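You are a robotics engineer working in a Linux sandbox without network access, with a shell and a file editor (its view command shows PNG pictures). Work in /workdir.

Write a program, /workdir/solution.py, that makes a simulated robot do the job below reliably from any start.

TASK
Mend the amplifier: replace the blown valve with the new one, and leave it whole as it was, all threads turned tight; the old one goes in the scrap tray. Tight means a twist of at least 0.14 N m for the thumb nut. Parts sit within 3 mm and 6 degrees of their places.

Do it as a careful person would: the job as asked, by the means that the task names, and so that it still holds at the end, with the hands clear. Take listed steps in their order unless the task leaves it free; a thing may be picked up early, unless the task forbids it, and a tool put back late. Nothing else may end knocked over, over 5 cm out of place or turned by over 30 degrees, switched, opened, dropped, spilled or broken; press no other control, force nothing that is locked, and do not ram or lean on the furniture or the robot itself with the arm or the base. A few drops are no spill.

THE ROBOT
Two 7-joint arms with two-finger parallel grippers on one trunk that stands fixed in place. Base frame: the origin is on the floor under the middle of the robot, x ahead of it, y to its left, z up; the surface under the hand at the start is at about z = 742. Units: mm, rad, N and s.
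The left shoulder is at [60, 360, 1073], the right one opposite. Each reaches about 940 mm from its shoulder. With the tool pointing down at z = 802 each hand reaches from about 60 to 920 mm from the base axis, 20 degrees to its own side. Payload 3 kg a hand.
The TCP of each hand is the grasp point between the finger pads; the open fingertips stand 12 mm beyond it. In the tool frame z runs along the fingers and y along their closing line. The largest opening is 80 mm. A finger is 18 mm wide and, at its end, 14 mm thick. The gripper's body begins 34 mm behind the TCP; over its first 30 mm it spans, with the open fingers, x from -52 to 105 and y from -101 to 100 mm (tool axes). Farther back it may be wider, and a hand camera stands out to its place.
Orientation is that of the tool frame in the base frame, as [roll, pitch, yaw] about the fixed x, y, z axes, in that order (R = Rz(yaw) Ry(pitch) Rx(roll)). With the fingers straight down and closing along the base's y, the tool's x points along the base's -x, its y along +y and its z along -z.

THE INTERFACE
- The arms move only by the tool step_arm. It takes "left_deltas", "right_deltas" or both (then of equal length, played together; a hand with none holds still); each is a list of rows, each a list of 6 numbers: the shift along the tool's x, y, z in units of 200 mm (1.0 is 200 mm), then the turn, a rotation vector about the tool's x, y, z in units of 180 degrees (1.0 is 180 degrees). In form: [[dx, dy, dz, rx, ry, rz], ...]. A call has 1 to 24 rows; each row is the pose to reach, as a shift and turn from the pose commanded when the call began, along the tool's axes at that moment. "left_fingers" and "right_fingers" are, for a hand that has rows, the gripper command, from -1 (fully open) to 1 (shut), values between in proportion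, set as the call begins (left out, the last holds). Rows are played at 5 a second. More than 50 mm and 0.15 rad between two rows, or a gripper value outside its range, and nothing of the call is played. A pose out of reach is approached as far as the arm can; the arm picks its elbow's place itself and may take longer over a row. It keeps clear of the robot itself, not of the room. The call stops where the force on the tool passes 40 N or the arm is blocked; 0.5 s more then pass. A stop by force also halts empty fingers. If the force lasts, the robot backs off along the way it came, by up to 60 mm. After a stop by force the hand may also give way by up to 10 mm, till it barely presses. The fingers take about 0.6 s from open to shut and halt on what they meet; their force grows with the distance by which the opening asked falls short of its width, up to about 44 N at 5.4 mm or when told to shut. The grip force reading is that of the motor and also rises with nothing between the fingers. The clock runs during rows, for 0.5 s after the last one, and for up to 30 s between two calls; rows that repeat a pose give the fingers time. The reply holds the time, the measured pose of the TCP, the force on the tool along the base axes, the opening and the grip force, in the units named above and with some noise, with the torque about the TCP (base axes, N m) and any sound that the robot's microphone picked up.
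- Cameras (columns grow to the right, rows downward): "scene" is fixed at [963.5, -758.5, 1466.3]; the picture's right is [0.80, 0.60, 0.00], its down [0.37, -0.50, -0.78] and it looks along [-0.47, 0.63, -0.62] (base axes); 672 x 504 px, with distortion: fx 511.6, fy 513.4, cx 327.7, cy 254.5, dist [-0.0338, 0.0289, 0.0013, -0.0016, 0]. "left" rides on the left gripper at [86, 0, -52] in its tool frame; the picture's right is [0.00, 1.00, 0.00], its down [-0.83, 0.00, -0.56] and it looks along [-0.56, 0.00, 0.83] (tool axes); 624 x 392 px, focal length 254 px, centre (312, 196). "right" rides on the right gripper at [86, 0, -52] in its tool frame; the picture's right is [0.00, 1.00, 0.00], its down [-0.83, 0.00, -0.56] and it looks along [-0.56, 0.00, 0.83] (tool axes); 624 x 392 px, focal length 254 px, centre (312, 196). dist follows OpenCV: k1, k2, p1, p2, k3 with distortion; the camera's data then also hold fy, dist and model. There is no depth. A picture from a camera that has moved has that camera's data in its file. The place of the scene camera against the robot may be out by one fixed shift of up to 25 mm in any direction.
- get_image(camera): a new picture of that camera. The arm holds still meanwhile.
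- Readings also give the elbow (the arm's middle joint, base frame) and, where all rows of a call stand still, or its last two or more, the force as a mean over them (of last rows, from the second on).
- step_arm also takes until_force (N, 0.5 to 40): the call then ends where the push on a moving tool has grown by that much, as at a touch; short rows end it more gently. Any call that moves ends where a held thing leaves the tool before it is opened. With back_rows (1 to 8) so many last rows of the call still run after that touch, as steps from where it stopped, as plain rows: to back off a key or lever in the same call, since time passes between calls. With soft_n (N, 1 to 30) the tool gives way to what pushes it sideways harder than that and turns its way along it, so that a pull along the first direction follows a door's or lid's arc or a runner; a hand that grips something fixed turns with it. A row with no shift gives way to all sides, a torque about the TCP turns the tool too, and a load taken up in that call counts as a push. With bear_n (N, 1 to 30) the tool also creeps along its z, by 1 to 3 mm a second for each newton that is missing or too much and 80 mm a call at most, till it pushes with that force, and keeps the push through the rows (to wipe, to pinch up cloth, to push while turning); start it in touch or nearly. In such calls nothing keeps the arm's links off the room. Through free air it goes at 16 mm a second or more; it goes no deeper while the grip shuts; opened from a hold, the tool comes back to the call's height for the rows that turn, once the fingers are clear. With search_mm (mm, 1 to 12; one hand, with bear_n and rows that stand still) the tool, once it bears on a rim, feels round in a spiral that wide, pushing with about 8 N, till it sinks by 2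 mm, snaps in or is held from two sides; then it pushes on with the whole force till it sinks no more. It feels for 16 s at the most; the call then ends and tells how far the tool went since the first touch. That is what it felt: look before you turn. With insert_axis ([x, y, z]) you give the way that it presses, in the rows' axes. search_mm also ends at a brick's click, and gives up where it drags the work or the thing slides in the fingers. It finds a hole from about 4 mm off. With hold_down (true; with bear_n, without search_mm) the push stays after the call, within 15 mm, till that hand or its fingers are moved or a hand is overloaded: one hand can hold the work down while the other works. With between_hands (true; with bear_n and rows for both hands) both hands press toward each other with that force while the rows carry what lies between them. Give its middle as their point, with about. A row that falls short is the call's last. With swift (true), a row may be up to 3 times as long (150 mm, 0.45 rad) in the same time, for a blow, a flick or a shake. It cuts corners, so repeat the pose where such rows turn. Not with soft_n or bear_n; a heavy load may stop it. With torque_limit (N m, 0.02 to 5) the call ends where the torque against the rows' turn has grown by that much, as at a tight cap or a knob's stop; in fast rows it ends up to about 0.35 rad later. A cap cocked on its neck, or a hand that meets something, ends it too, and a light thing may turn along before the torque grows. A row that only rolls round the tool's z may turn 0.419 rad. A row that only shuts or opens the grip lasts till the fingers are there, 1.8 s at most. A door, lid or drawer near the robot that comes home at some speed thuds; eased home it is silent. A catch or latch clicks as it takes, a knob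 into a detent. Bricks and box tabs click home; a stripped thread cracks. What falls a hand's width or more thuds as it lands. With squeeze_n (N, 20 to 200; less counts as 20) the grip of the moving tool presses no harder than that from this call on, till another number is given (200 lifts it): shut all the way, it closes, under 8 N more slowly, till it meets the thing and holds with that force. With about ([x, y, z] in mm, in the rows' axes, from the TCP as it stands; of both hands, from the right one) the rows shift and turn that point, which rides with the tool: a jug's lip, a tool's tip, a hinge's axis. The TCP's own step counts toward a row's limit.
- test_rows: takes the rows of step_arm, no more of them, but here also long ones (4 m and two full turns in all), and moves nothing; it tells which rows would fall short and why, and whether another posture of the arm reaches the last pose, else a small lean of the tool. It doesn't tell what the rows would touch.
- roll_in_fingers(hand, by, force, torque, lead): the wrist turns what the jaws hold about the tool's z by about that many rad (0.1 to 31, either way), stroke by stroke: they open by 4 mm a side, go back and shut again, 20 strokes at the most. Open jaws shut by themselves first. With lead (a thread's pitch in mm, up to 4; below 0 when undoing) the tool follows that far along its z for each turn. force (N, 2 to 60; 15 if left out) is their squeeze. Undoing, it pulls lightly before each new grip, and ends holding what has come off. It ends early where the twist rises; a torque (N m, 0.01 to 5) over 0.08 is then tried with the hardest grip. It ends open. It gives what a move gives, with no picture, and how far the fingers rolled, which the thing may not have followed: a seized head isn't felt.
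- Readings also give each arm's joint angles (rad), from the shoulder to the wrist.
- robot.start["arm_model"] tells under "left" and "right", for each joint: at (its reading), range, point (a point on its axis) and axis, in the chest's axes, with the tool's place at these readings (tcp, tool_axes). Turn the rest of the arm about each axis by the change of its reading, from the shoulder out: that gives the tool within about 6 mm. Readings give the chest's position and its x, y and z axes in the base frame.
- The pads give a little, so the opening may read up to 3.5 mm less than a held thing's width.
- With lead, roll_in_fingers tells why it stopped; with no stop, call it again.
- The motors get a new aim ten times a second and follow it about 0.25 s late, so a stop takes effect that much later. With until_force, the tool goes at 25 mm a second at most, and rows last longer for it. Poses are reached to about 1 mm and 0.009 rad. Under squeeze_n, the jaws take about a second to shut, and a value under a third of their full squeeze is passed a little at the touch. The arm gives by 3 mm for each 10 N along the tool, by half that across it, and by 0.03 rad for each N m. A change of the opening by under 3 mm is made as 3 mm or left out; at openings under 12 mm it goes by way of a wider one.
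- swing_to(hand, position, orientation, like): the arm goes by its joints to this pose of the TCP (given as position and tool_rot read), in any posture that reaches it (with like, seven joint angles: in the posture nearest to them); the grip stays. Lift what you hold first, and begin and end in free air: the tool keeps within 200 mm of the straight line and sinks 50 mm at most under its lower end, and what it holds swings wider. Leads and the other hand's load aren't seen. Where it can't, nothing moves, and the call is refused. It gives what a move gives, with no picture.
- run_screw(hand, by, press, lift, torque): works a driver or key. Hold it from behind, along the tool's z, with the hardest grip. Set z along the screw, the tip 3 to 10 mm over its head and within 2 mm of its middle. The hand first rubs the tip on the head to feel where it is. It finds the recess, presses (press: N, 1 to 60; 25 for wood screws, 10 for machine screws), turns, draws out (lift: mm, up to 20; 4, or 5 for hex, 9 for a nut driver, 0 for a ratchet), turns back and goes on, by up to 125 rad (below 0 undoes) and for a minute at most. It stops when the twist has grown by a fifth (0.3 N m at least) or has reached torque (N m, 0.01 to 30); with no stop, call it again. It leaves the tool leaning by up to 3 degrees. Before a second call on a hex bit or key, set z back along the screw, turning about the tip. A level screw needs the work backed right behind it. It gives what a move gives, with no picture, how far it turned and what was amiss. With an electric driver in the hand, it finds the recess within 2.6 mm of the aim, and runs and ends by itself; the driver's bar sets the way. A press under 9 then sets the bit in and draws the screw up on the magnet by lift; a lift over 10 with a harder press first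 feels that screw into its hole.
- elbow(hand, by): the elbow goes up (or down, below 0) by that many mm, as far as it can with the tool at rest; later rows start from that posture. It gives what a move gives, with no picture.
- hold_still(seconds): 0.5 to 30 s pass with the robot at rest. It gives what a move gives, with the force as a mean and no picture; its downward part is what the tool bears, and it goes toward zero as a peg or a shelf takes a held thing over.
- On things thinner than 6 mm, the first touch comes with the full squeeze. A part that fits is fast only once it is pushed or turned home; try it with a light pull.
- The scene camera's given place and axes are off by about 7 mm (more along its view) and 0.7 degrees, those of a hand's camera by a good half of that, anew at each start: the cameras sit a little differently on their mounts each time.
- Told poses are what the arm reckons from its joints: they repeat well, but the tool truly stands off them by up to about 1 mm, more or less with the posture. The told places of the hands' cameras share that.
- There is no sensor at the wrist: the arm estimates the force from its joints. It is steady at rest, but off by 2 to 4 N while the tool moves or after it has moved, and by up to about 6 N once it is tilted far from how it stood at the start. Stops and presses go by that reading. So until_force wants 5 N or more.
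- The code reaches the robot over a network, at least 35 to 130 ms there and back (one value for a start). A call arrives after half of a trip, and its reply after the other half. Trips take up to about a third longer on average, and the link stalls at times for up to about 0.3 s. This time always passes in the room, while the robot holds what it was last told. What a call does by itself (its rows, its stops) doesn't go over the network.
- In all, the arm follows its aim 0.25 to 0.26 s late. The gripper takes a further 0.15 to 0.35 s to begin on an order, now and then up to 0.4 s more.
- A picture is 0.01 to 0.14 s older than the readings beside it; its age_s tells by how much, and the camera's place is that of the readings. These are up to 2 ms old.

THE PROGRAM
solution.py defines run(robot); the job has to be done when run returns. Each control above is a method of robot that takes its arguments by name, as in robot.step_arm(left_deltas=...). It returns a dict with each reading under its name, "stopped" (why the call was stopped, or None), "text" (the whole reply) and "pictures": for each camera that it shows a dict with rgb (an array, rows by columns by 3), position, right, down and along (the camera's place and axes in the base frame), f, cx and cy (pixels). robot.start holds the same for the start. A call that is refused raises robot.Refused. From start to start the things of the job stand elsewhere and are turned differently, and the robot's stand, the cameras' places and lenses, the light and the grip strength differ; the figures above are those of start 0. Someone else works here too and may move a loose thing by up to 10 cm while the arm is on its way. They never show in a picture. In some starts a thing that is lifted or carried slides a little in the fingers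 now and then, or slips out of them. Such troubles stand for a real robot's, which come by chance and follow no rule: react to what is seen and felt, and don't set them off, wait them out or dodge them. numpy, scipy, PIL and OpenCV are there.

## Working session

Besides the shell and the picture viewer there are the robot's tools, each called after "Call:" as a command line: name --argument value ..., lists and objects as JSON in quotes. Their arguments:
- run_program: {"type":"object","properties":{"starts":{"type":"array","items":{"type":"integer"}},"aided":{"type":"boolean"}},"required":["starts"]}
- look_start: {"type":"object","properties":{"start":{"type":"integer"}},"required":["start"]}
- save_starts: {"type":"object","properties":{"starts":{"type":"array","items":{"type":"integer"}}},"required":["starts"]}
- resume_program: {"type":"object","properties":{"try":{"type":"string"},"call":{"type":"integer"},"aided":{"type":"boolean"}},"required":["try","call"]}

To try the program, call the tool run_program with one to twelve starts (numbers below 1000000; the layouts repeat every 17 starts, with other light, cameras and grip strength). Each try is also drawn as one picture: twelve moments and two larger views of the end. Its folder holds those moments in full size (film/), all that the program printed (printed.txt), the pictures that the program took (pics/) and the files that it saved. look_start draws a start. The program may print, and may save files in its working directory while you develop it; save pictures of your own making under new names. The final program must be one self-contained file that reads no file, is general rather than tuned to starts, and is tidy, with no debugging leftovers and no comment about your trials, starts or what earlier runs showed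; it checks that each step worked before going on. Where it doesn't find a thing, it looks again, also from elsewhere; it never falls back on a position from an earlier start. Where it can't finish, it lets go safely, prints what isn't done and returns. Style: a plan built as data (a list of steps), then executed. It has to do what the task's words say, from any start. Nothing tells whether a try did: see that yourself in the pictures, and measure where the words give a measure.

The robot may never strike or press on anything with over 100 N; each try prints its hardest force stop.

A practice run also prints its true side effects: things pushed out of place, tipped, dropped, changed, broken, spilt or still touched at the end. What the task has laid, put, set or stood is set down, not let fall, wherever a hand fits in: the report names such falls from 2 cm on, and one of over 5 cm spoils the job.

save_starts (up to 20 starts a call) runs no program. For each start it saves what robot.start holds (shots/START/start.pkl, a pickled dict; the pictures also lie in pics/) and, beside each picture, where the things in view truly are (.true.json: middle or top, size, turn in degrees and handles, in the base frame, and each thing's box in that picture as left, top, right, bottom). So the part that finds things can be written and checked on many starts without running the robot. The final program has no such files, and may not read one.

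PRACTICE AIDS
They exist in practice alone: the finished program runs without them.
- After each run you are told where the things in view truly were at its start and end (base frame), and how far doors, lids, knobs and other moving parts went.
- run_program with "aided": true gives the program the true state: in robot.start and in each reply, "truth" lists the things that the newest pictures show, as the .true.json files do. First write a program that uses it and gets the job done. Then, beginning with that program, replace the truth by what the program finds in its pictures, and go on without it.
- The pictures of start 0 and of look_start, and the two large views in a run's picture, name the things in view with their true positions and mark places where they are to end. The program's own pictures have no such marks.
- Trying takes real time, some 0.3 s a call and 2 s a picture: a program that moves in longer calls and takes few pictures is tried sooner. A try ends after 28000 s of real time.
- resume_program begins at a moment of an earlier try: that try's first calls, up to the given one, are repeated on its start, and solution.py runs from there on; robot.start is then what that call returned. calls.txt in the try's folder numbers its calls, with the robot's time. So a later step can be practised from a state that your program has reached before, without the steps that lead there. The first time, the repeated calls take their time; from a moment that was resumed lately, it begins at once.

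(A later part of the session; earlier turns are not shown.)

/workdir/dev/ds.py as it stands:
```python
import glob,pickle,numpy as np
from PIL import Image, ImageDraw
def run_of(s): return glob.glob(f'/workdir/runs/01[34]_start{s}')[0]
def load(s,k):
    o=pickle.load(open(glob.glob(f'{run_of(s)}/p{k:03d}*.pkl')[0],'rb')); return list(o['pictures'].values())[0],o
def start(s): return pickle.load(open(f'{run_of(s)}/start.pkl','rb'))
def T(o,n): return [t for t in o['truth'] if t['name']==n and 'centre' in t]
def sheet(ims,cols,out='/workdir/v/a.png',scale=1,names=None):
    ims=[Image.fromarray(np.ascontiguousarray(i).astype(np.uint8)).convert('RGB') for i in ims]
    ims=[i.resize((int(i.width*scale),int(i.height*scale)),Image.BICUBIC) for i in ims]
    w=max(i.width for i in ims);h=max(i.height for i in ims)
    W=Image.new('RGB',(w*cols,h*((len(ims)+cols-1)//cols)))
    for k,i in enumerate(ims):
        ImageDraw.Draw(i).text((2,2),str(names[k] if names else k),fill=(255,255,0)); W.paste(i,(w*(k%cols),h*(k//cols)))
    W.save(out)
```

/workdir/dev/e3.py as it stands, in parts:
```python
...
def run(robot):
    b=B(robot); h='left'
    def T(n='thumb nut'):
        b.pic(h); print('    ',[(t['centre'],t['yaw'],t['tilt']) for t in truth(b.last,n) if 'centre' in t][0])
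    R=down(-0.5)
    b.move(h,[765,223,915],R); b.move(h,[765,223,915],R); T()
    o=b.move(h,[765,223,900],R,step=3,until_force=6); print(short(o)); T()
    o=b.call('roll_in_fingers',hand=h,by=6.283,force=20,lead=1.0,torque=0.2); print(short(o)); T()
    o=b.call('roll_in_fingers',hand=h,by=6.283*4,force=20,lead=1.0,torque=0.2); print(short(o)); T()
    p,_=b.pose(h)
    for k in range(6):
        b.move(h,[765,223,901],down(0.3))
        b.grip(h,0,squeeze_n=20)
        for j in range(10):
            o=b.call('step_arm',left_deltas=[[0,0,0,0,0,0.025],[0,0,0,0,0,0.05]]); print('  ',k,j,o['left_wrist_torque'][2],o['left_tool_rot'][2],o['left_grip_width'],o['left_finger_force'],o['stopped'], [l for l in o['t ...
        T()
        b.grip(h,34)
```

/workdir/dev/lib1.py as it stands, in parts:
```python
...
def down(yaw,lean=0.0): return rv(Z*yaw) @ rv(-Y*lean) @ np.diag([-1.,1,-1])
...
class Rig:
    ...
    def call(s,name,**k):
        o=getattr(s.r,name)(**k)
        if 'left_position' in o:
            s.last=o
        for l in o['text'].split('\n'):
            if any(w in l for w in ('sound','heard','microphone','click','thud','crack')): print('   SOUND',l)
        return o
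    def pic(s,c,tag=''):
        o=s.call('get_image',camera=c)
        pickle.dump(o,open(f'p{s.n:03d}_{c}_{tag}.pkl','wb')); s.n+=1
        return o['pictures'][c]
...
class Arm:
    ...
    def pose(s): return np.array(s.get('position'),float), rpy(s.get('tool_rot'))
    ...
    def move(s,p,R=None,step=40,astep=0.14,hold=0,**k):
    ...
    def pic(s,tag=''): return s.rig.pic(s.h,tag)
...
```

View /workdir/v/a.png

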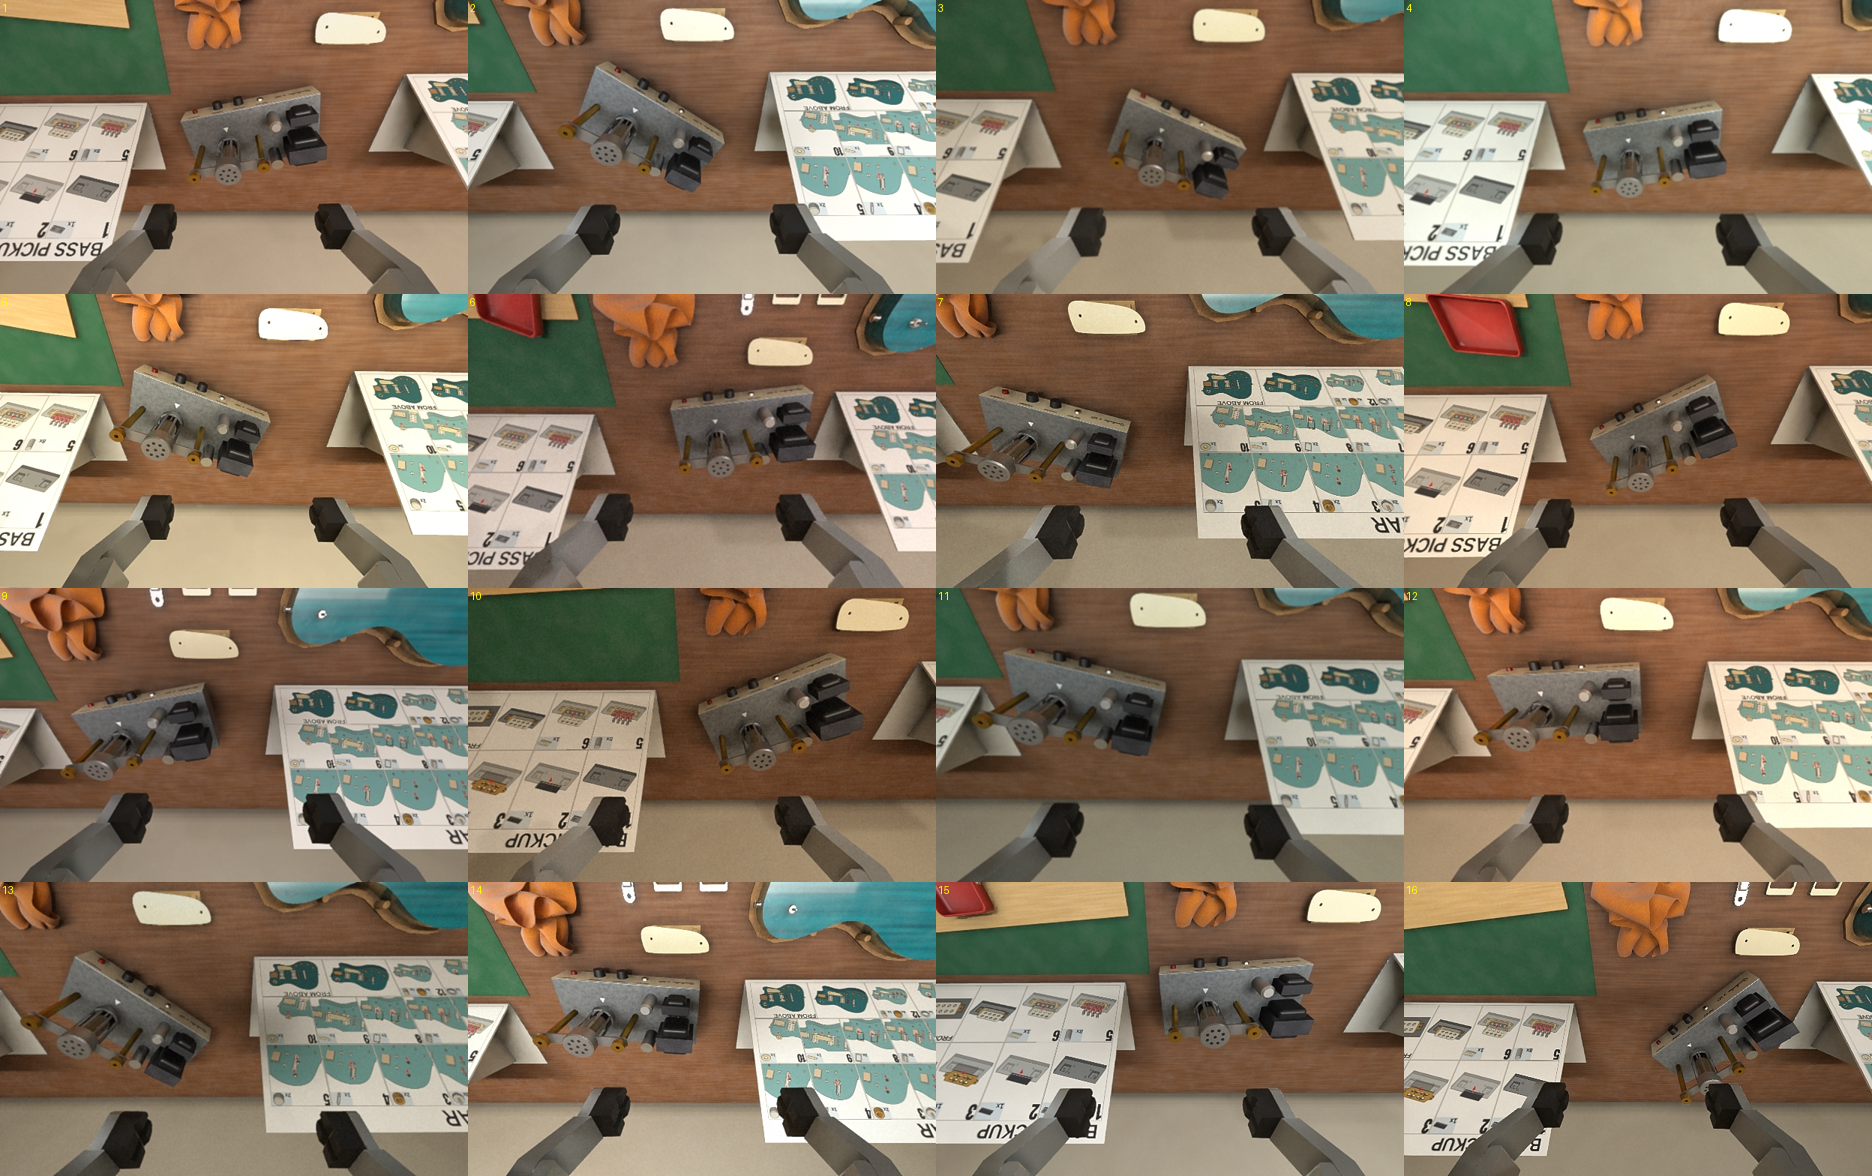

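```bash
cd /workdir/dev; cat > geo.py <<'E'
import math
import cv2
import numpy as np
from scipy.optimize import least_squares
from scipy.spatial.transform import Rotation as Rot
X, Y, Z = np.eye(3)
def rv(v): return Rot.from_rotvec(v).as_matrix()
def rvec(R): return Rot.from_matrix(R).as_rotvec()
def unit(v):
    v=np.asarray(v,float); return v/np.linalg.norm(v)
def wrap(a): return (a+math.pi)%(2*math.pi)-math.pi
def heading(a): return np.array([math.cos(a),math.sin(a),0.])
np.set_printoptions(precision=2,suppress=True,linewidth=200)
class View:
    def __init__(s,pic,fix=np.zeros(6)):
        s.pic=pic; s.rgb=pic['rgb'].astype(np.float32)
        R=np.array([pic['right'],pic['down'],pic['along']]).T
        u,_,vt=np.linalg.svd(R); R=u@vt
        s.R=R@rv(fix[3:]); s.p=np.asarray(pic['position'])+R@fix[:3]
        s.f=pic['f']; s.c=np.array([pic['cx'],pic['cy']])-0.5
    def px(s,P):
        q=(np.asarray(P,float)-s.p)@s.R
        return q[...,:2]/np.maximum(q[...,2:],1e-3)*s.f+s.c
    def ray(s,uv):
        q=(np.asarray(uv,float)-s.c)/s.f
        return np.concatenate([q,np.ones_like(q[...,:1])],-1)@s.R.T
    def at(s,uv,z):
        d=s.ray(uv); return s.p+d*((z-s.p[2])/d[...,2:])
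    def sample(s,img,P):
        uv=s.px(P).astype(np.float32)
        return cv2.remap(img,uv[...,0],uv[...,1],cv2.INTER_CUBIC,borderMode=cv2.BORDER_CONSTANT)
def grid(c,half,res,yaw=0.):
    half=np.broadcast_to(half,2)
    a,b=[np.arange(-round(h/res),round(h/res)+1)*res for h in half]
    return np.asarray(c,float)+a[:,None,None]*heading(yaw)+b[None,:,None]*heading(yaw+math.pi/2)
E
python3 -c "
from ds import *; from geo import *
ims=[]
for s in (6,3):
  for k,z in ((4,904),(4,800),(5,900)):
    p,o=load(s,k); v=View(p); t=T(start(s),'valve cage')[0]; c=np.array(t['centre']); yaw=math.radians(t['yaw'])
    c[2]=z
    if z==800: im=v.sample(v.rgb,grid(c-heading(yaw)*52,(150,150),.5,yaw))
    else: im=v.sample(v.rgb,grid(c,(75,75),.25,yaw))
    ims.append(np.clip(im*1.3,0,255))
sheet(ims,3)
"
```

```text
(no output)
```

View /workdir/v/a.png

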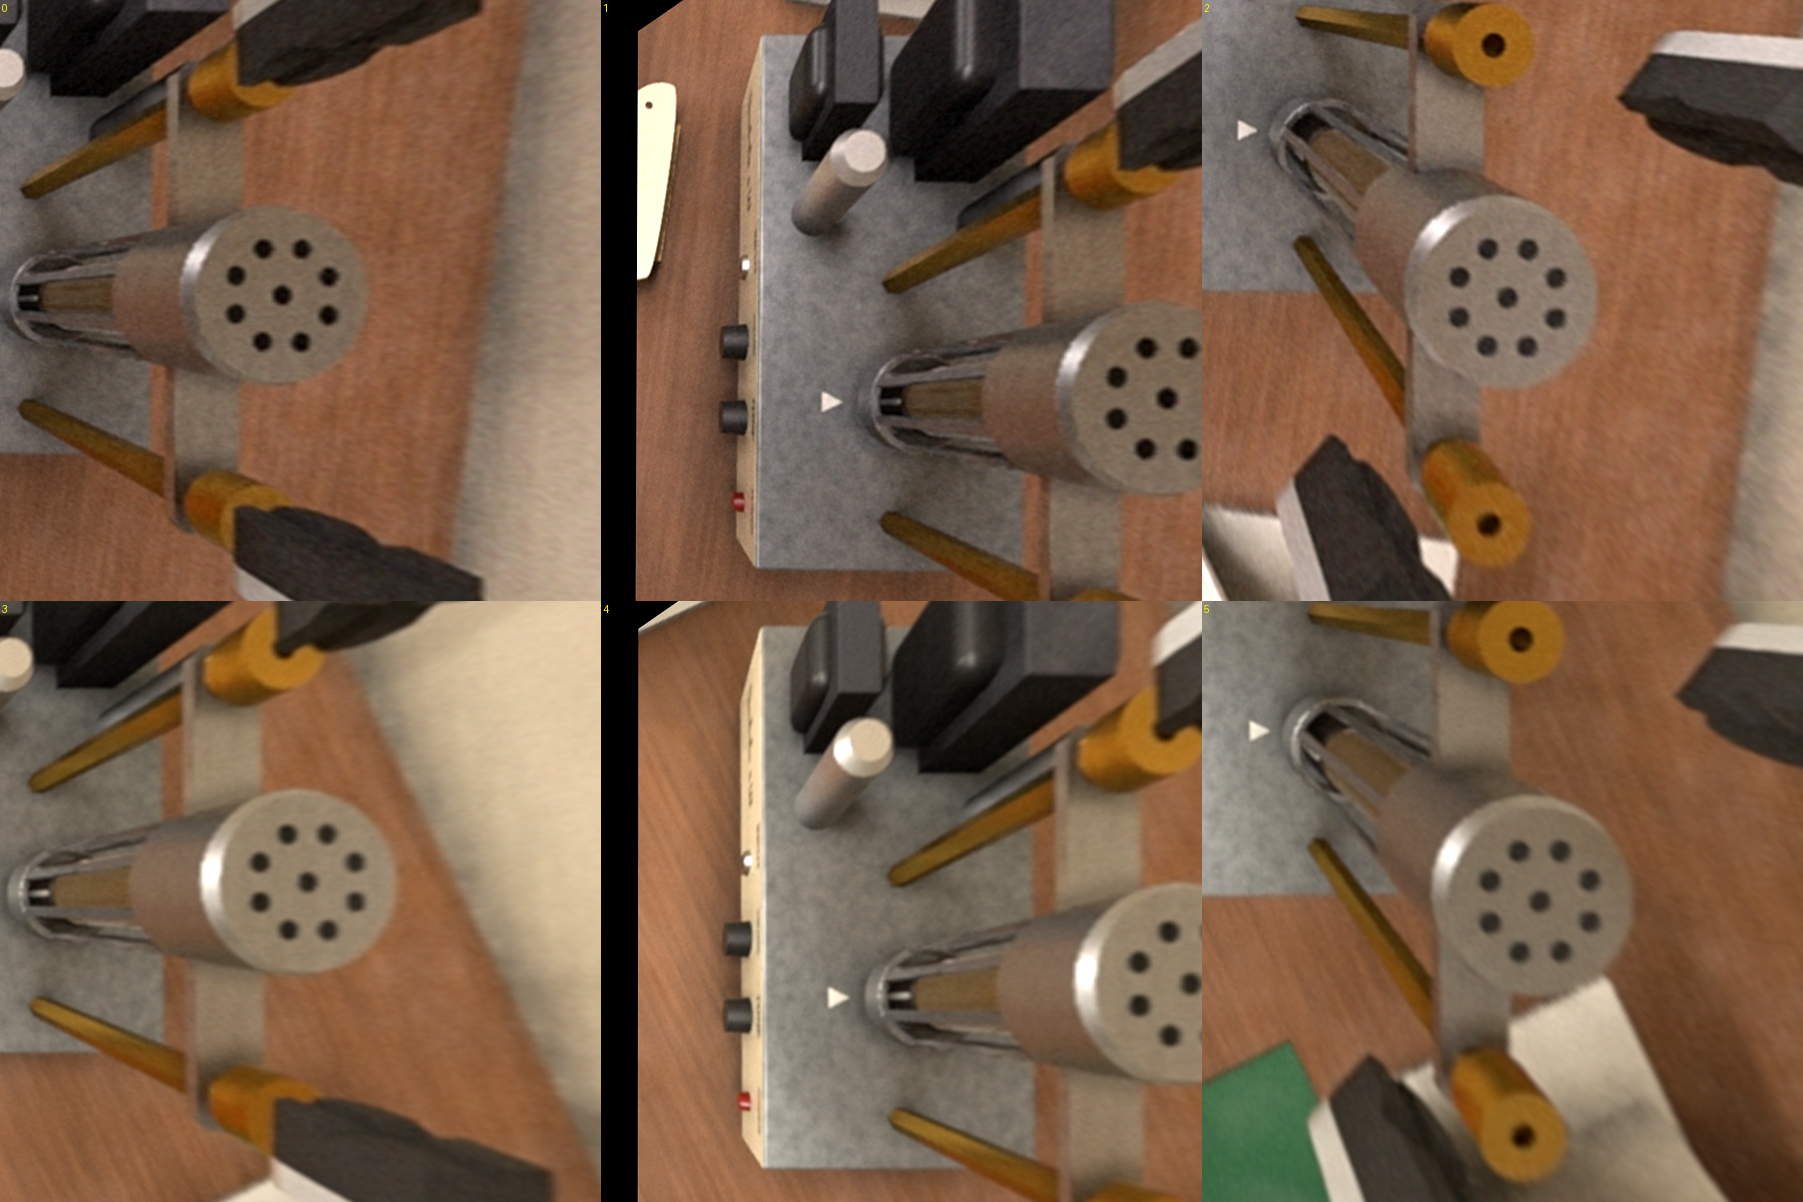

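```bash
cd /workdir/dev; cat > feat.py <<'E'
from geo import *
def match(view,P,shape,half,reach,yaw=0.,res=0.25,img=None):
    """shape(x,y)->(template,mask)"""
    img=view.rgb.mean(2) if img is None else img
    g=grid([0,0,0],half,res); tpl,mask=shape(g[...,0],g[...,1])
    blur=0.7*np.linalg.norm(P-view.p)/view.f/res
    tpl=cv2.GaussianBlur(tpl.astype(np.float32),(0,0),blur)
    G=grid(P,half+reach,res,yaw); patch=view.sample(img,G)
    sc=np.nan_to_num(cv2.matchTemplate(patch,tpl,cv2.TM_CCOEFF_NORMED,mask=mask.astype(np.float32)),posinf=0,neginf=0)
    i,j=np.unravel_index(sc.argmax(),sc.shape)
    if not(0<i<sc.shape[0]-1 and 0<j<sc.shape[1]-1): return P,0.
    top=lambda a,b,c:(a-c)/(2*(a-2*b+c)-1e-9)
    di,dj=top(*sc[i-1:i+2,j]),top(*sc[i,j-1:j+2]); n=tpl.shape[0]//2
    return G[i+n,j+n]+res*(di*heading(yaw)+dj*heading(yaw+math.pi/2)),float(sc[i,j])
DOTS=np.array([[0,0,0]]+[12.6*heading(math.pi/8+k*math.pi/4) for k in range(8)])
def dots(x,y): return 1.-sum(np.hypot(x-a,y-b)<2.25 for a,b,_ in DOTS),np.hypot(x,y)<19
def hole(r,R): return lambda x,y:(np.hypot(x,y)>r,np.hypot(x,y)<R)
def triangle(x,y): return (y>-3.67)&(np.abs(x)<(7.33-y)*0.5),np.hypot(x,y)<11
E
cat > b1.py <<'E'
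from ds import *; from feat import *
import pickle
obs=[]
for s in range(17):
    t=T(start(s),'valve cage')[0]; c=np.array(t['centre'])*[1,1,0]; yaw=math.radians(t['yaw']); Rz=rv(Z*yaw)
    line=f'{s}'
    for k in (1,4,5,6):
        p,o=load(s,k); v=View(p)
        P,sc=match(v,c+Z*904,dots,19,12,yaw,.5); line+=f' | {sc:.2f}'
        if sc<.6: continue
        if k>1:
          for i,d in enumerate(DOTS):
            Q,q=match(v,P+Rz@d,hole(2.25,4.5),4.5,2,yaw)
            if q>.7: obs.append((s,k,i,v.px(Q)))
          for i,a in ((9,-62),(10,62)):
            Q,q=match(v,P+Rz@[a,0,-4],hole(3,8),8,6,yaw,img=v.rgb[...,0]); line+=f' {q:.2f}'
            if q>.88: obs.append((s,k,i,v.px(Q)))
        else: obs.append((s,k,0,v.px(P)))
        Q,q=match(v,P+Rz@[0,-35,-104],triangle,11,10,yaw,.5); line+=f' t{q:.2f}'
        if q>.75: obs.append((s,k,11,v.px(Q)))
    print(line)
pickle.dump(obs,open('obs.pkl','wb'))
E
python3 b1.py
```

```text
0 | 0.94 t0.97 | 0.83 0.40 0.49 t0.93 | 0.82 0.97 0.99 t0.96 | 0.82 0.99 0.97 t0.91
1 | 0.98 t0.97 | 0.97 0.39 0.00 t0.97 | 0.96 0.99 0.99 t0.94 | 0.95 0.99 0.99 t0.88
2 | 0.93 t0.96 | 0.84 0.44 0.41 t0.96 | 0.83 0.95 0.99 t0.89 | 0.87 0.99 0.97 t0.96
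3 | 0.95 t0.98 | 0.94 0.51 0.41 t0.97 | 0.94 0.98 0.98 t0.96 | 0.96 0.98 0.99 t0.98
4 | 0.92 t0.98 | 0.74 0.42 0.42 t0.97 | 0.74 0.97 0.98 t0.97 | 0.72 0.98 0.98 t0.89
5 | 0.95 t0.94 | 0.93 0.41 0.00 t0.92 | 0.89 0.99 0.99 t0.93 | 0.93 0.99 0.99 t0.90
6 | 0.97 t0.98 | 0.97 0.39 0.41 t0.98 | 0.96 0.99 0.99 t0.97 | 0.95 0.98 0.99 t0.93
7 | 0.00 | 0.96 0.44 0.41 t0.97 | 0.94 0.98 0.99 t0.95 | 0.95 0.99 0.99 t0.95
8 | 0.96 t0.97 | 0.94 0.47 0.43 t0.92 | 0.93 0.98 0.99 t0.96 | 0.92 0.98 0.98 t0.87
9 | 0.94 t0.98 | 0.76 0.39 0.57 t0.98 | 0.74 0.95 0.99 t0.96 | 0.73 0.99 0.97 t0.94
10 | 0.94 t0.96 | 0.84 0.41 0.42 t0.94 | 0.84 0.96 0.98 t0.97 | 0.84 0.98 0.96 t0.90
11 | 0.92 t0.98 | 0.00 | 0.91 0.99 0.98 t0.95 | 0.90 0.98 0.99 t0.89
12 | 0.95 t0.98 | 0.97 0.44 0.41 t0.97 | 0.95 0.98 0.99 t0.95 | 0.94 0.99 0.99 t0.91
13 | 0.17 | 0.64 0.43 0.41 t0.96 | 0.65 0.91 0.98 t0.81 | 0.64 0.96 0.93 t0.95
14 | 0.94 t0.94 | 0.90 0.00 0.34 t0.97 | 0.89 0.98 0.97 t0.94 | 0.88 0.98 0.99 t0.95
15 | 0.93 t0.94 | 0.90 0.43 0.41 t0.95 | 0.86 0.96 0.99 t0.94 | 0.88 0.98 0.97 t0.90
16 | 0.27 | 0.90 0.00 0.00 t0.83 | 0.92 0.97 0.98 t0.90 | 0.86 0.98 0.97 t0.58
```

```bash
cd /workdir/dev; sed -i 's/P,sc=match(v,c+Z\*904,dots,19,12,yaw,.5);/P,sc=max((match(v,v.at(v.px(c+Z*904),904+dz),dots,19,20,yaw,.5) for dz in (-12,-8,-4,0,4,8,12)),key=lambda r:r[1]);/' b1.py; python3 b1.py | cut -c1-100 | head -20
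cat > b2.py <<'E'
from ds import *; from feat import *
import pickle
from scipy.sparse import lil_matrix
obs=pickle.load(open('obs.pkl','rb'))
pics={(s,k):load(s,k)[0] for s in range(17) for k in (1,4,5,6)}
for p in pics.values(): p['rgb']=p['rgb'][:1,:1]
tr=[T(start(s),'valve cage')[0] for s in range(17)]
side=[ 'right' in glob.glob(run_of(s)+'/p004*')[0] for s in range(17)]
obs=[o for o in obs if not(o[1]==1 and side[o[0]])]
def model(g):
    M=list(DOTS/12.6*g[0]+Z*904)+[[-g[1],0,g[2]],[g[1],0,g[2]],[0,g[3],g[4]]]; return np.array(M)
def res(x):
    M=model(x[:5]); r=[]; V={}
    for s,k,i,uv in obs:
        a=x[5+9*s:14+9*s]
        if (s,k) not in V: V[s,k]=View(pics[s,k],a[:6]*[1,1,1,.01,.01,.01])
        r+=list((V[s,k].px(rv(Z*a[8])@M[i]+[a[6],a[7],0])-uv)/.3)
    for s in range(17): r+=list(x[5+9*s:11+9*s]/[4,4,4,.7,.7,.7])
    return np.array(r)
x0=np.r_[12.6,62,900,-35,800,np.concatenate([np.r_[np.zeros(6),t['centre'][:2],math.radians(t['yaw'])] for t in tr])]
S=lil_matrix((len(obs)*2+102,len(x0)))
for n,(s,k,i,uv) in enumerate(obs): S[2*n:2*n+2,:5]=1; S[2*n:2*n+2,5+9*s:14+9*s]=1
for s in range(17): S[len(obs)*2+6*s:len(obs)*2+6*s+6,5+9*s:11+9*s]=1
o=least_squares(res,x0,jac_sparsity=S,x_scale='jac',loss='soft_l1',tr_options=dict(atol=1e-12,btol=1e-12))
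print(o.x[:5]); r=o.fun[:2*len(obs)].reshape(-1,2)*.3
for s in range(17):
    a=o.x[5+9*s:14+9*s]; m=np.array([ob[0]==s for ob in obs])
    print(s,a[:6],'err',a[6:8]-tr[s]['centre'][:2],round(math.degrees(a[8])-tr[s]['yaw'],2),'rms',np.sqrt((r[m]**2).mean()).round(2),m.sum())
pickle.dump(o.x,open('fix.pkl','wb'))
E
python3 b2.py
```

```text
0 | 0.98 t0.97 | 0.94 0.00 0.48 t0.91 | 0.95 0.99 0.99 t0.95 | 0.94 0.99 0.99 t0.88
1 | 0.98 t0.97 | 0.97 0.39 0.00 t0.97 | 0.96 0.99 0.99 t0.94 | 0.95 0.99 0.99 t0.88
2 | 0.97 t0.95 | 0.94 0.44 0.41 t0.95 | 0.91 0.97 0.99 t0.88 | 0.96 0.99 0.99 t0.96
3 | 0.97 t0.98 | 0.96 0.50 0.40 t0.97 | 0.96 0.99 0.98 t0.96 | 0.97 0.98 0.99 t0.97
4 | 0.97 t0.98 | 0.96 0.42 0.42 t0.97 | 0.96 0.99 0.98 t0.97 | 0.96 0.98 0.99 t0.86
5 | 0.95 t0.94 | 0.93 0.41 0.00 t0.92 | 0.89 0.99 0.99 t0.93 | 0.93 0.99 0.99 t0.90
6 | 0.97 t0.98 | 0.97 0.39 0.41 t0.98 | 0.96 0.99 0.99 t0.97 | 0.95 0.98 0.99 t0.93
7 | 0.94 t0.93 | 0.96 0.44 0.41 t0.97 | 0.95 0.99 0.99 t0.95 | 0.95 0.99 0.99 t0.95
8 | 0.98 t0.98 | 0.95 0.46 0.00 t0.90 | 0.96 0.99 0.99 t0.96 | 0.93 0.98 0.99 t0.86
9 | 0.98 t0.98 | 0.97 0.40 0.55 t0.96 | 0.96 0.99 0.99 t0.95 | 0.95 0.99 0.99 t0.92
10 | 0.98 t0.96 | 0.94 0.41 0.42 t0.93 | 0.95 0.98 0.99 t0.96 | 0.93 0.99 0.98 t0.88
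11 | 0.97 t0.98 | 0.98 0.41 0.00 t0.97 | 0.96 0.99 0.98 t0.95 | 0.94 0.99 0.99 t0.90
12 | 0.97 t0.97 | 0.97 0.44 0.41 t0.97 | 0.95 0.98 0.99 t0.95 | 0.94 0.99 0.99 t0.91
13 | 0.94 t0.98 | 0.91 0.43 0.41 t0.94 | 0.90 0.97 0.99 t0.77 | 0.94 0.99 0.99 t0.93
14 | 0.96 t0.93 | 0.96 0.40 0.00 t0.98 | 0.95 0.99 0.98 t0.94 | 0.95 0.98 0.99 t0.95
15 | 0.95 t0.94 | 0.95 0.42 0.41 t0.94 | 0.93 0.98 0.99 t0.93 | 0.93 0.99 0.98 t0.89
16 | 0.27 | 0.90 0.00 0.00 t0.83 | 0.92 0.97 0.98 t0.90 | 0.88 0.98 0.96 t0.60
[ 13.03  62.17 899.88 -32.77 795.86]
0 [ 3.22 -3.17  1.92 -0.18  0.58 -0.27] err [-1.08 -1.15] 0.35 rms 0.2 36
1 [-5.77 -0.27 -6.8   0.52 -0.86  0.4 ] err [-0.92 -0.14] -0.19 rms 0.07 36
2 [3.7  1.29 2.57 0.29 0.12 0.23] err [-0.51 -0.15] 0.39 rms 0.12 36
3 [-6.89 -1.42 -0.51 -0.49  1.14 -0.38] err [ 1.02 -0.58] 0.63 rms 0.16 36
4 [-0.56 -2.45  5.27  0.09 -0.2  -0.42] err [-1.21  0.26] 0.3 rms 0.2 36
5 [-5.31 -2.13 -7.31 -0.09 -0.03 -1.08] err [-1.01 -0.86] -0.71 rms 0.28 36
6 [-2.14  2.28 -2.76  0.04  0.59 -0.24] err [0.26 0.05] -0.48 rms 0.13 36
7 [-0.09  4.38  0.06  0.31 -0.05 -0.01] err [-0.29 -0.12] 0.17 rms 0.43 34
8 [-5.94  0.5  -0.12 -0.13  0.64  0.49] err [ 0.24 -1.99] 0.09 rms 0.34 36
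9 [ 3.66 -5.94  2.43 -0.01 -0.16 -0.06] err [-1.31 -0.21] -0.34 rms 0.22 34
10 [ 0.2  -2.44  0.67  0.11 -0.02  0.62] err [ 1.39 -0.86] -0.43 rms 0.07 36
11 [-3.05  7.51 -4.    0.22  0.11  0.16] err [-0.25 -1.21] -0.09 rms 0.06 34
12 [-2.53  0.47 -2.94  0.6  -0.6  -0.25] err [0.1  0.46] 0.26 rms 0.14 34
13 [-1.36  1.71  8.34  0.45 -0.2   0.05] err [-0.66 -0.34] -0.4 rms 0.18 34
14 [-1.07  5.9  -7.71  0.59 -0.57 -0.35] err [0.78 0.87] -0.72 rms 0.09 34
15 [ 0.89 -0.79  0.8  -0.33 -0.52  0.03] err [-0.68  0.93] 0.63 rms 0.24 36
16 [-0.2   1.06 -6.31  0.12 -0.16 -0.02] err [1.08 1.51] -0.22 rms 0.6 33
```

```bash
cd /workdir/dev; python3 -c "
from ds import *
ims=[]
for s,k in ((0,0),(4,3),(7,2),(10,1),(11,0),(5,7)):
    a=load(s,k)[0]['rgb']; ims.append(255*(a[255:,:312]/255.)**.7)
sheet(ims,2,scale=3)
"
```

```text
(no output)
```

View /workdir/v/a.png

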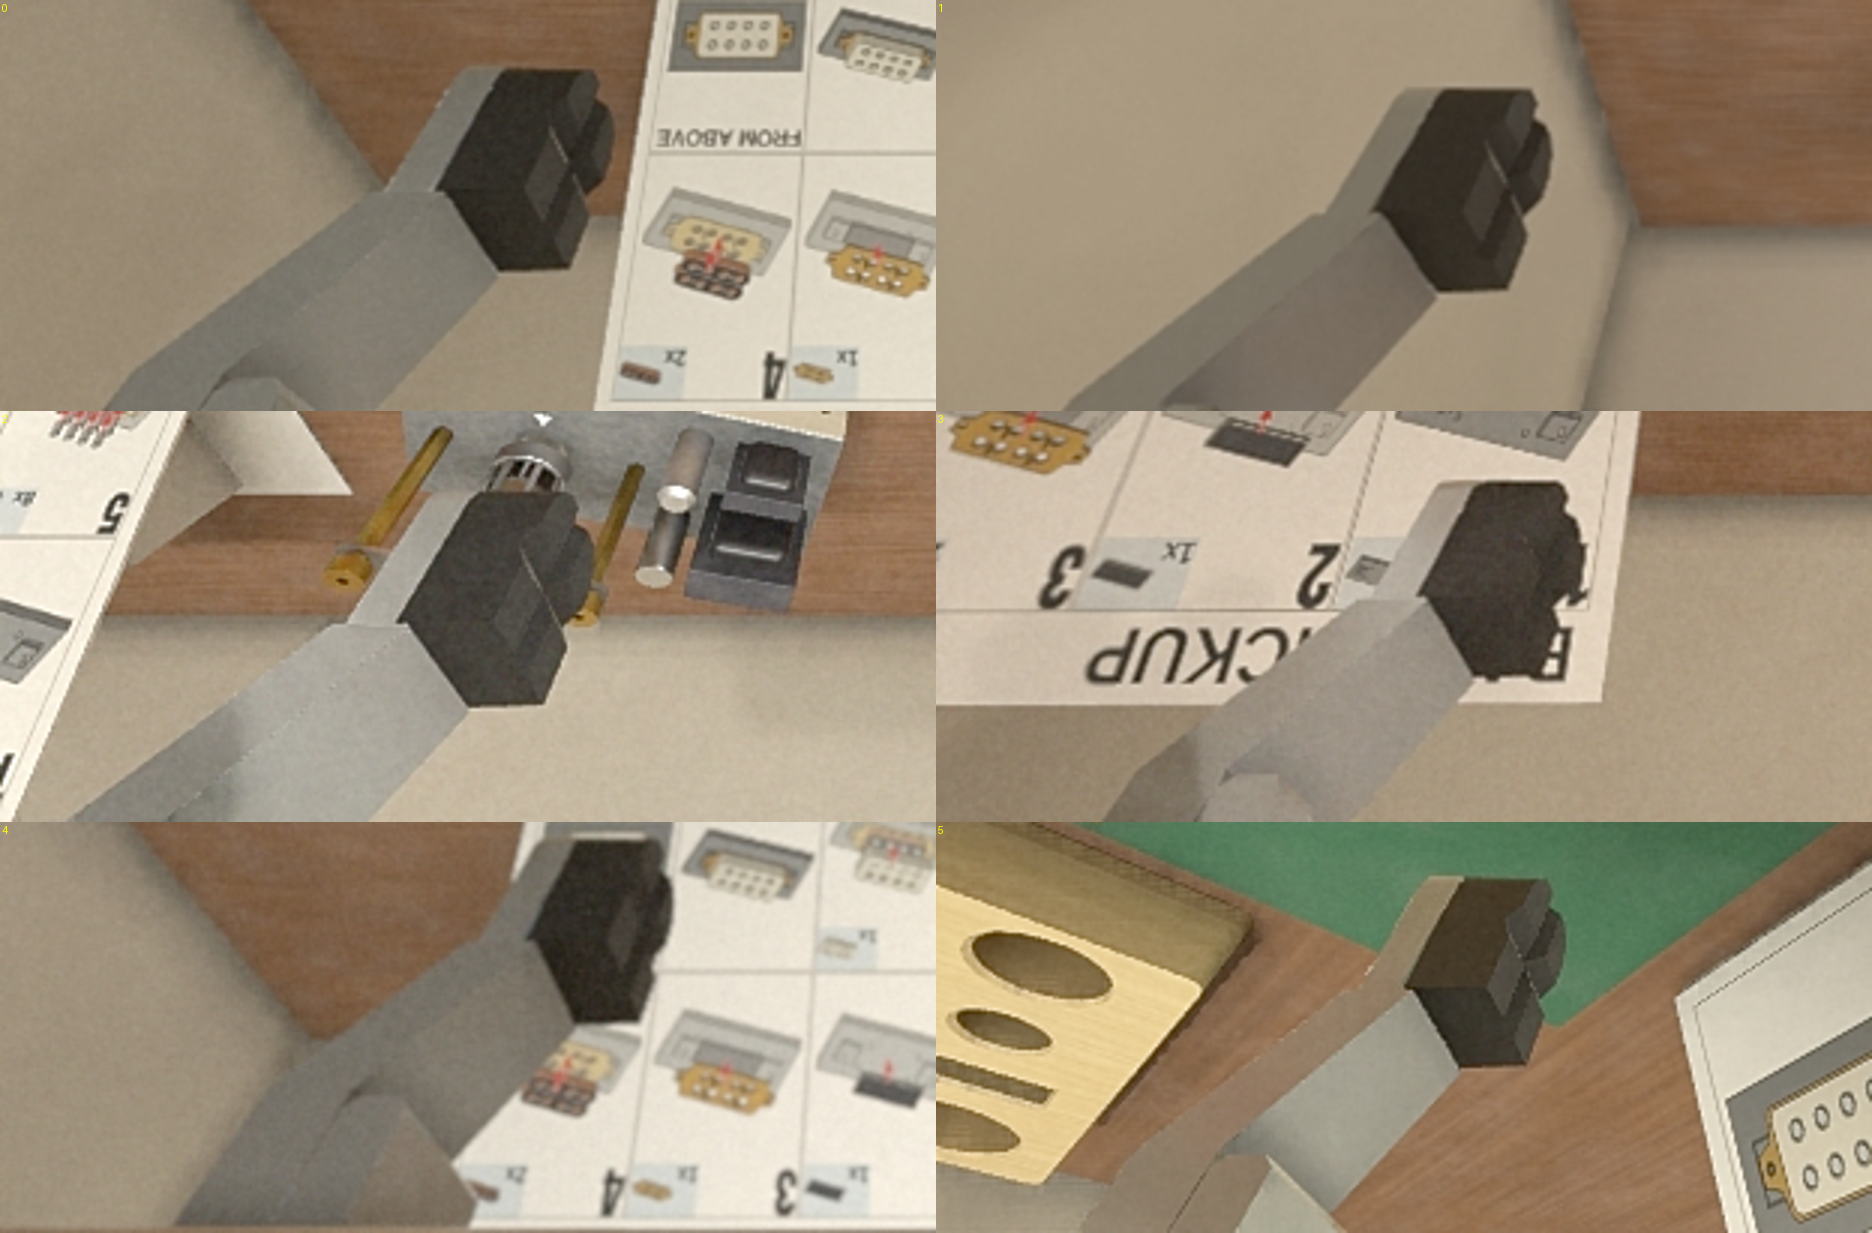

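```bash
cd /workdir/dev; cat > pads.py <<'E'
from geo import *
from scipy.ndimage import map_coordinates
def rpy(a): return Rot.from_euler('xyz',a).as_matrix()
def mount(st,h):
    p=np.array(st[h+'_position']); R=rpy(st[h+'_tool_rot']); c=st['pictures'][h]
    return dict(c,position=(c['position']-p)@R,right=c['right']@R,down=c['down']@R,along=c['along']@R)
def edges(x0=9,y0=50,z0=-12,z1=12,x1=-9):
    P=[];D=[];N=[]
    for s in (1,-1):
        for a,b,n in (([x0,44,z1],[x0,y0-1.5,z1],Z),([x0,y0,z1-3],[x0,y0,z0+3],Y),([x0-3,y0,z0],[x1+3,y0,z0],Y),([x1,y0-1.5,z0],[x1,44,z0],-X)):
            a,b,n=[np.array(v,float)*[1,s,1] for v in (a,b,n)]
            for t in np.linspace(0,1,6): P.append(a+(b-a)*t); D.append(unit(b-a)); N.append(n)
    return np.array(P),np.array(D),np.array(N)
def look(img,uv): return map_coordinates(img,[uv[...,1],uv[...,0]],order=1,mode='nearest')
def pad_obs(m,rgb,E):
    P,D,N=E; v=View(dict(m,rgb=rgb)); img=np.log(v.rgb.mean(2)+8)
    t=v.px(P+D)-v.px(P); n=t[:,::-1]*[1,-1]/np.linalg.norm(t,axis=1)[:,None]
    n*=np.sign(((v.px(P+N)-v.px(P))*n).sum(1))[:,None]
    best=np.zeros(3)
    for span,step in ((15,1.),(1,.25)):
        a=np.arange(-span,span+.01,step); S=best+np.stack(np.meshgrid(a,a,a),-1).reshape(-1,3)
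        uv=v.px(P[None,::2]-(S@v.R.T)[:,None]); k=n[::2]*(2.5 if step==1 else 1.5)
        sc=np.clip(look(img,uv+k)-look(img,uv-k),-.3,.6).mean(1); best=S[sc.argmax()]
    uv=v.px(P-v.R@best); a=np.arange(-3.5,3.6,.25)
    prof=look(v.rgb.mean(2),uv[:,None]+a[:,None]*n[:,None]); g=np.maximum(np.diff(prof,axis=1),0)**2
    off=(g*(a[1:]-.125)).sum(1)/(g.sum(1)+1e-9)
    ok=prof[:,-1]>prof[:,0]*1.3
    return best,sc.max(),uv+off[:,None]*n,n,ok
E
cat > b3.py <<'E'
from ds import *; from pads import *
import time
x=pickle.load(open('fix.pkl','rb'))
ims=[]
for s in (1,4,10,11):
    st=start(s); h='right' if 'right' in glob.glob(run_of(s)+'/p004*')[0] else 'left'; m=mount(st,h); a=x[5+9*s:11+9*s]
    rgb=load(s,5)[0]['rgb']; v=View(dict(m,rgb=rgb),a*[1,1,1,.01,.01,.01])
    im=cv2.resize(np.uint8(255*(rgb/255.)**.7),None,fx=4,fy=4,interpolation=cv2.INTER_CUBIC)
    for u in v.px(edges()[0]): cv2.circle(im,tuple(np.int32((u+.5)*4)),2,(255,0,0),-1)
    ims.append(im[1050:1450,500:2000]); print(m['position'],m['down'],a)
sheet(ims,1,scale=.8)
E
python3 b3.py
```

```text
[ 86.6   -0.78 -52.6 ] [-0.83 -0.   -0.56] [-5.77 -0.27 -6.8   0.52 -0.86  0.4 ]
[ 87.4    0.27 -52.5 ] [-0.83  0.   -0.56] [-0.56 -2.45  5.27  0.09 -0.2  -0.42]
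[ 85.29   0.46 -52.57] [-0.83 -0.   -0.56] [ 0.2  -2.44  0.67  0.11 -0.02  0.62]
[ 88.6   -0.42 -50.3 ] [-0.83  0.   -0.56] [-3.05  7.51 -4.    0.22  0.11  0.16]
```

View /workdir/v/a.png

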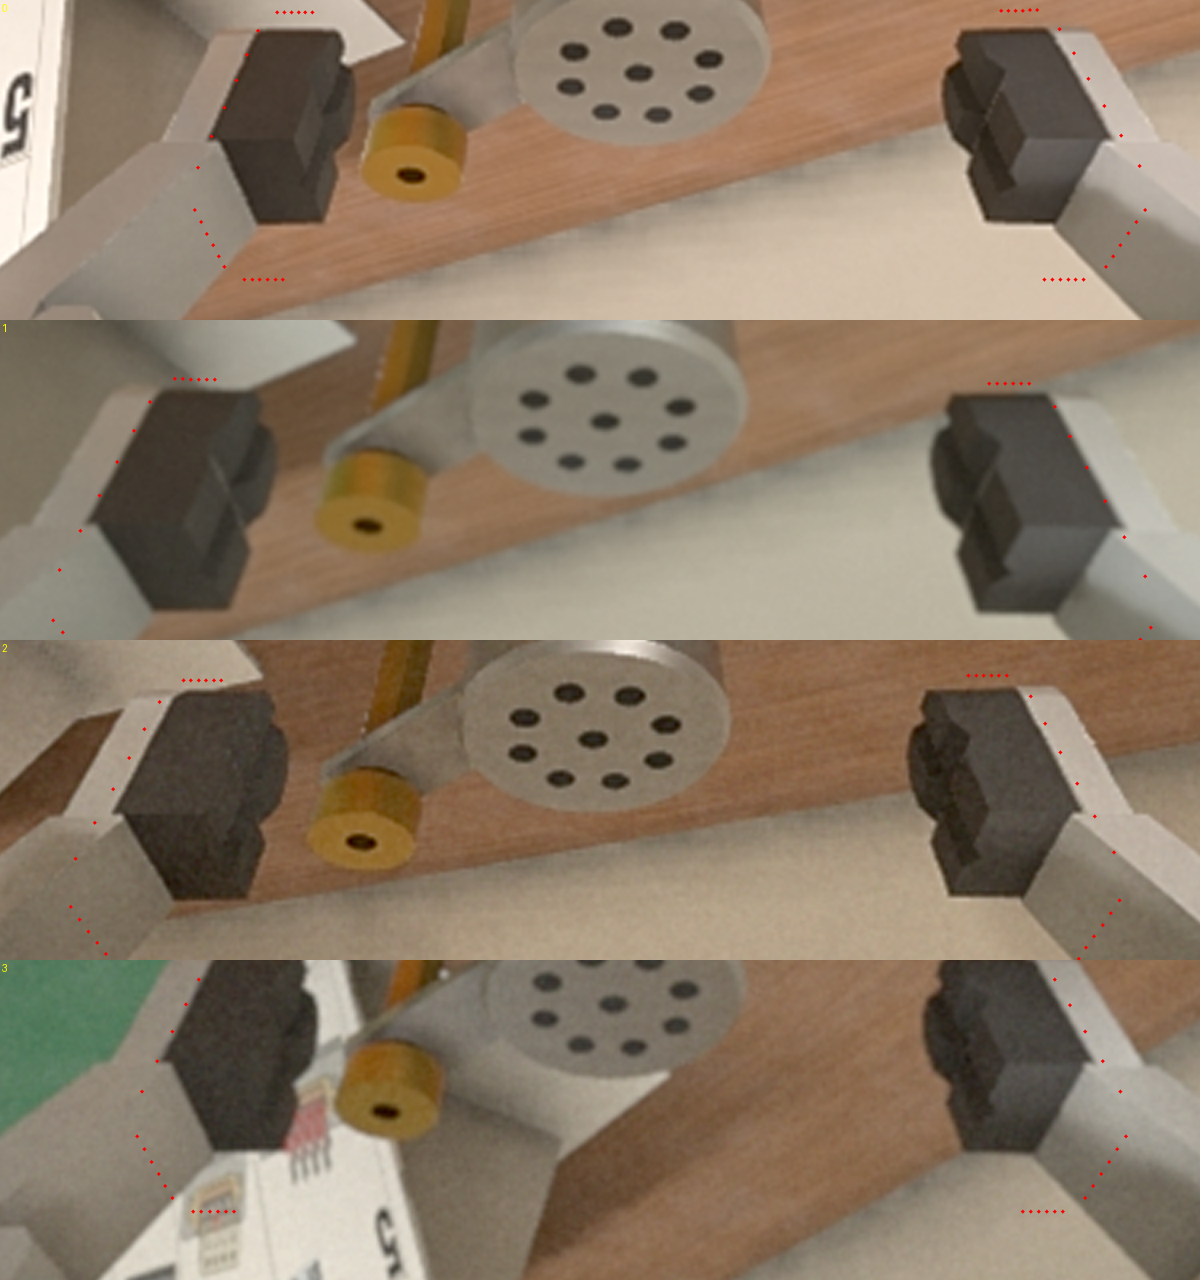

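```bash
cd /workdir/dev; python3 -c "
from ds import *; from pads import *
p,o=load(11,4); print(o['text'],o['taken'])
for s in range(0,17,2):
    st=start(s); print(s,[(mount(st,h)['position'],(mount(st,h)['along']*100),(mount(st,h)['right']*100)) for h in ('left','right')])
"; head -c 1500 ../runs/014_start11/calls.txt; ls ../runs/014_start11/pics | head; cat ../runs/014_start11/pics/001*json
```

```text
taken 
0 [(array([ 87.4 ,  -0.73, -52.7 ]), array([-56.16,  -0.08,  82.74]), array([  0.03, 100.  ,   0.11])), (array([ 86.  ,  -0.33, -51.6 ]), array([-56.16,  -0.16,  82.74]), array([ -0.18, 100.  ,   0.07]))]
2 [(array([ 86.7,   0.9, -52.6]), array([-56.25,  -0.04,  82.68]), array([ -0.19, 100.  ,  -0.07])), (array([ 86.9 ,  -0.19, -52.  ]), array([-56.12,  -0.05,  82.77]), array([ -0.14, 100.  ,  -0.04]))]
4 [(array([ 87.4 ,   0.27, -52.5 ]), array([-56.19,  -0.04,  82.73]), array([  0.02, 100.  ,   0.06])), (array([ 86.1 ,  -0.43, -51.8 ]), array([-56.2 ,  -0.06,  82.72]), array([  0.02, 100.  ,   0.08]))]
6 [(array([ 85.61,  -0.63, -52.83]), array([-56.17,  -0.02,  82.73]), array([ -0.03, 100.  ,  -0.  ])), (array([ 85.  ,   0.67, -50.1 ]), array([-56.11,   0.05,  82.78]), array([  0.08, 100.  ,  -0.01]))]
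8 [(array([ 86.4 ,  -1.38, -52.33]), array([-56.37,  -0.17,  82.6 ]), array([ -0.05, 100.  ,   0.16])), (array([ 85.6 ,   0.28, -51.8 ]), array([-56.27,  -0.28,  82.66]), array([  0.01, 100.  ,   0.33]))]
10 [(array([ 85.29,   0.46, -52.57]), array([-56.06,  -0.04,  82.8 ]), array([ -0.04, 100.  ,   0.02])), (array([ 86.7 ,   0.52, -52.  ]), array([-56.04,   0.01,  82.82]), array([ -0.05, 100.  ,  -0.04]))]
12 [(array([ 87.1 ,   0.66, -52.7 ]), array([-56.26,  -0.13,  82.68]), array([ -0.12, 100.  ,   0.07])), (array([ 86.9 ,  -0.4 , -51.53]), array([-56.35,  -0.05,  82.62]), array([ -0.07, 100.  ,   0.02]))]
14 [(array([ 86.7 ,  -1.18, -52.4 ]), array([-56.33,   0.24,  82.62]), array([  0.19, 100.  ,  -0.18])), (array([ 86.7 ,   0.26, -51.3 ]), array([-56.38,   0.07,  82.58]), array([  0.09, 100.  ,  -0.01]))]
16 [(array([ 86.2 ,   0.87, -52.7 ]), array([-56.18,   0.05,  82.72]), array([  0.06, 100.  ,  -0.03])), (array([ 86.8 ,   0.07, -51.8 ]), array([-56.17,   0.03,  82.73]), array([ -0.08, 100.  ,  -0.09]))]
1 1.0 s step_arm
2 1.0 s get_image
3 4.2 s step_arm
4 4.3 s get_image
5 5.8 s step_arm
6 5.9 s get_image
7 7.5 s step_arm
8 7.5 s get_image
9 9.7 s step_arm
10 12.2 s step_arm
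11 14.9 s step_arm
12 16.8 s step_arm
13 16.9 s get_image
14 18.5 s step_arm
15 18.5 s get_image
16 21.1 s step_arm
17 21.1 s get_image
18 22.3 s step_arm
19 25.4 s step_arm
20 27.5 s step_arm
21 29.3 s step_arm
22 29.3 s get_image
23 32.4 s step_arm
24 32.4 s get_image
25 33.6 s step_arm
000_left.json
000_left.png
000_right.json
000_right.png
000_scene.json
000_scene.png
002_right.json
002_right.png
004_left.json
004_left.pngcat: '../runs/014_start11/pics/001*json': No such file or directory
```

```bash
cd /workdir; cat > dev/e12.py <<'E'
def run(robot):
    g=Rig(robot); R=g.right
    def m(tag):
        p,Rt=R.pose(); c=g.call('get_image',camera='right')['pictures']['right']
        o=g.call('hold_still',seconds=0.5); p2,R2=R.pose(); c2=g.call('get_image',camera='right')['pictures']['right']
        print(tag,'cmd-read',R.p-p,'later',p2-p,'mount',(c['position']-p)@Rt,(c2['position']-p2)@R2,'rot',np.degrees(rvec(R.R.T@Rt)),np.degrees(rvec(Rt.T@R2)),c['age_s'])
    m('start')
    for p,y in (([500,-300,1100],0),([500,-300,1100],1.2),([500,-300,1100],-1.2),([700,-150,1050],-1.2),([700,-150,1050],0),([700,-150,1050],1.5),([400,-600,1000],0)):
        R.move(p,down(y)); m(f'{p} {y}')
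E
cat dev/lib1.py dev/e12.py > solution.py
```

```text
(no output)
```

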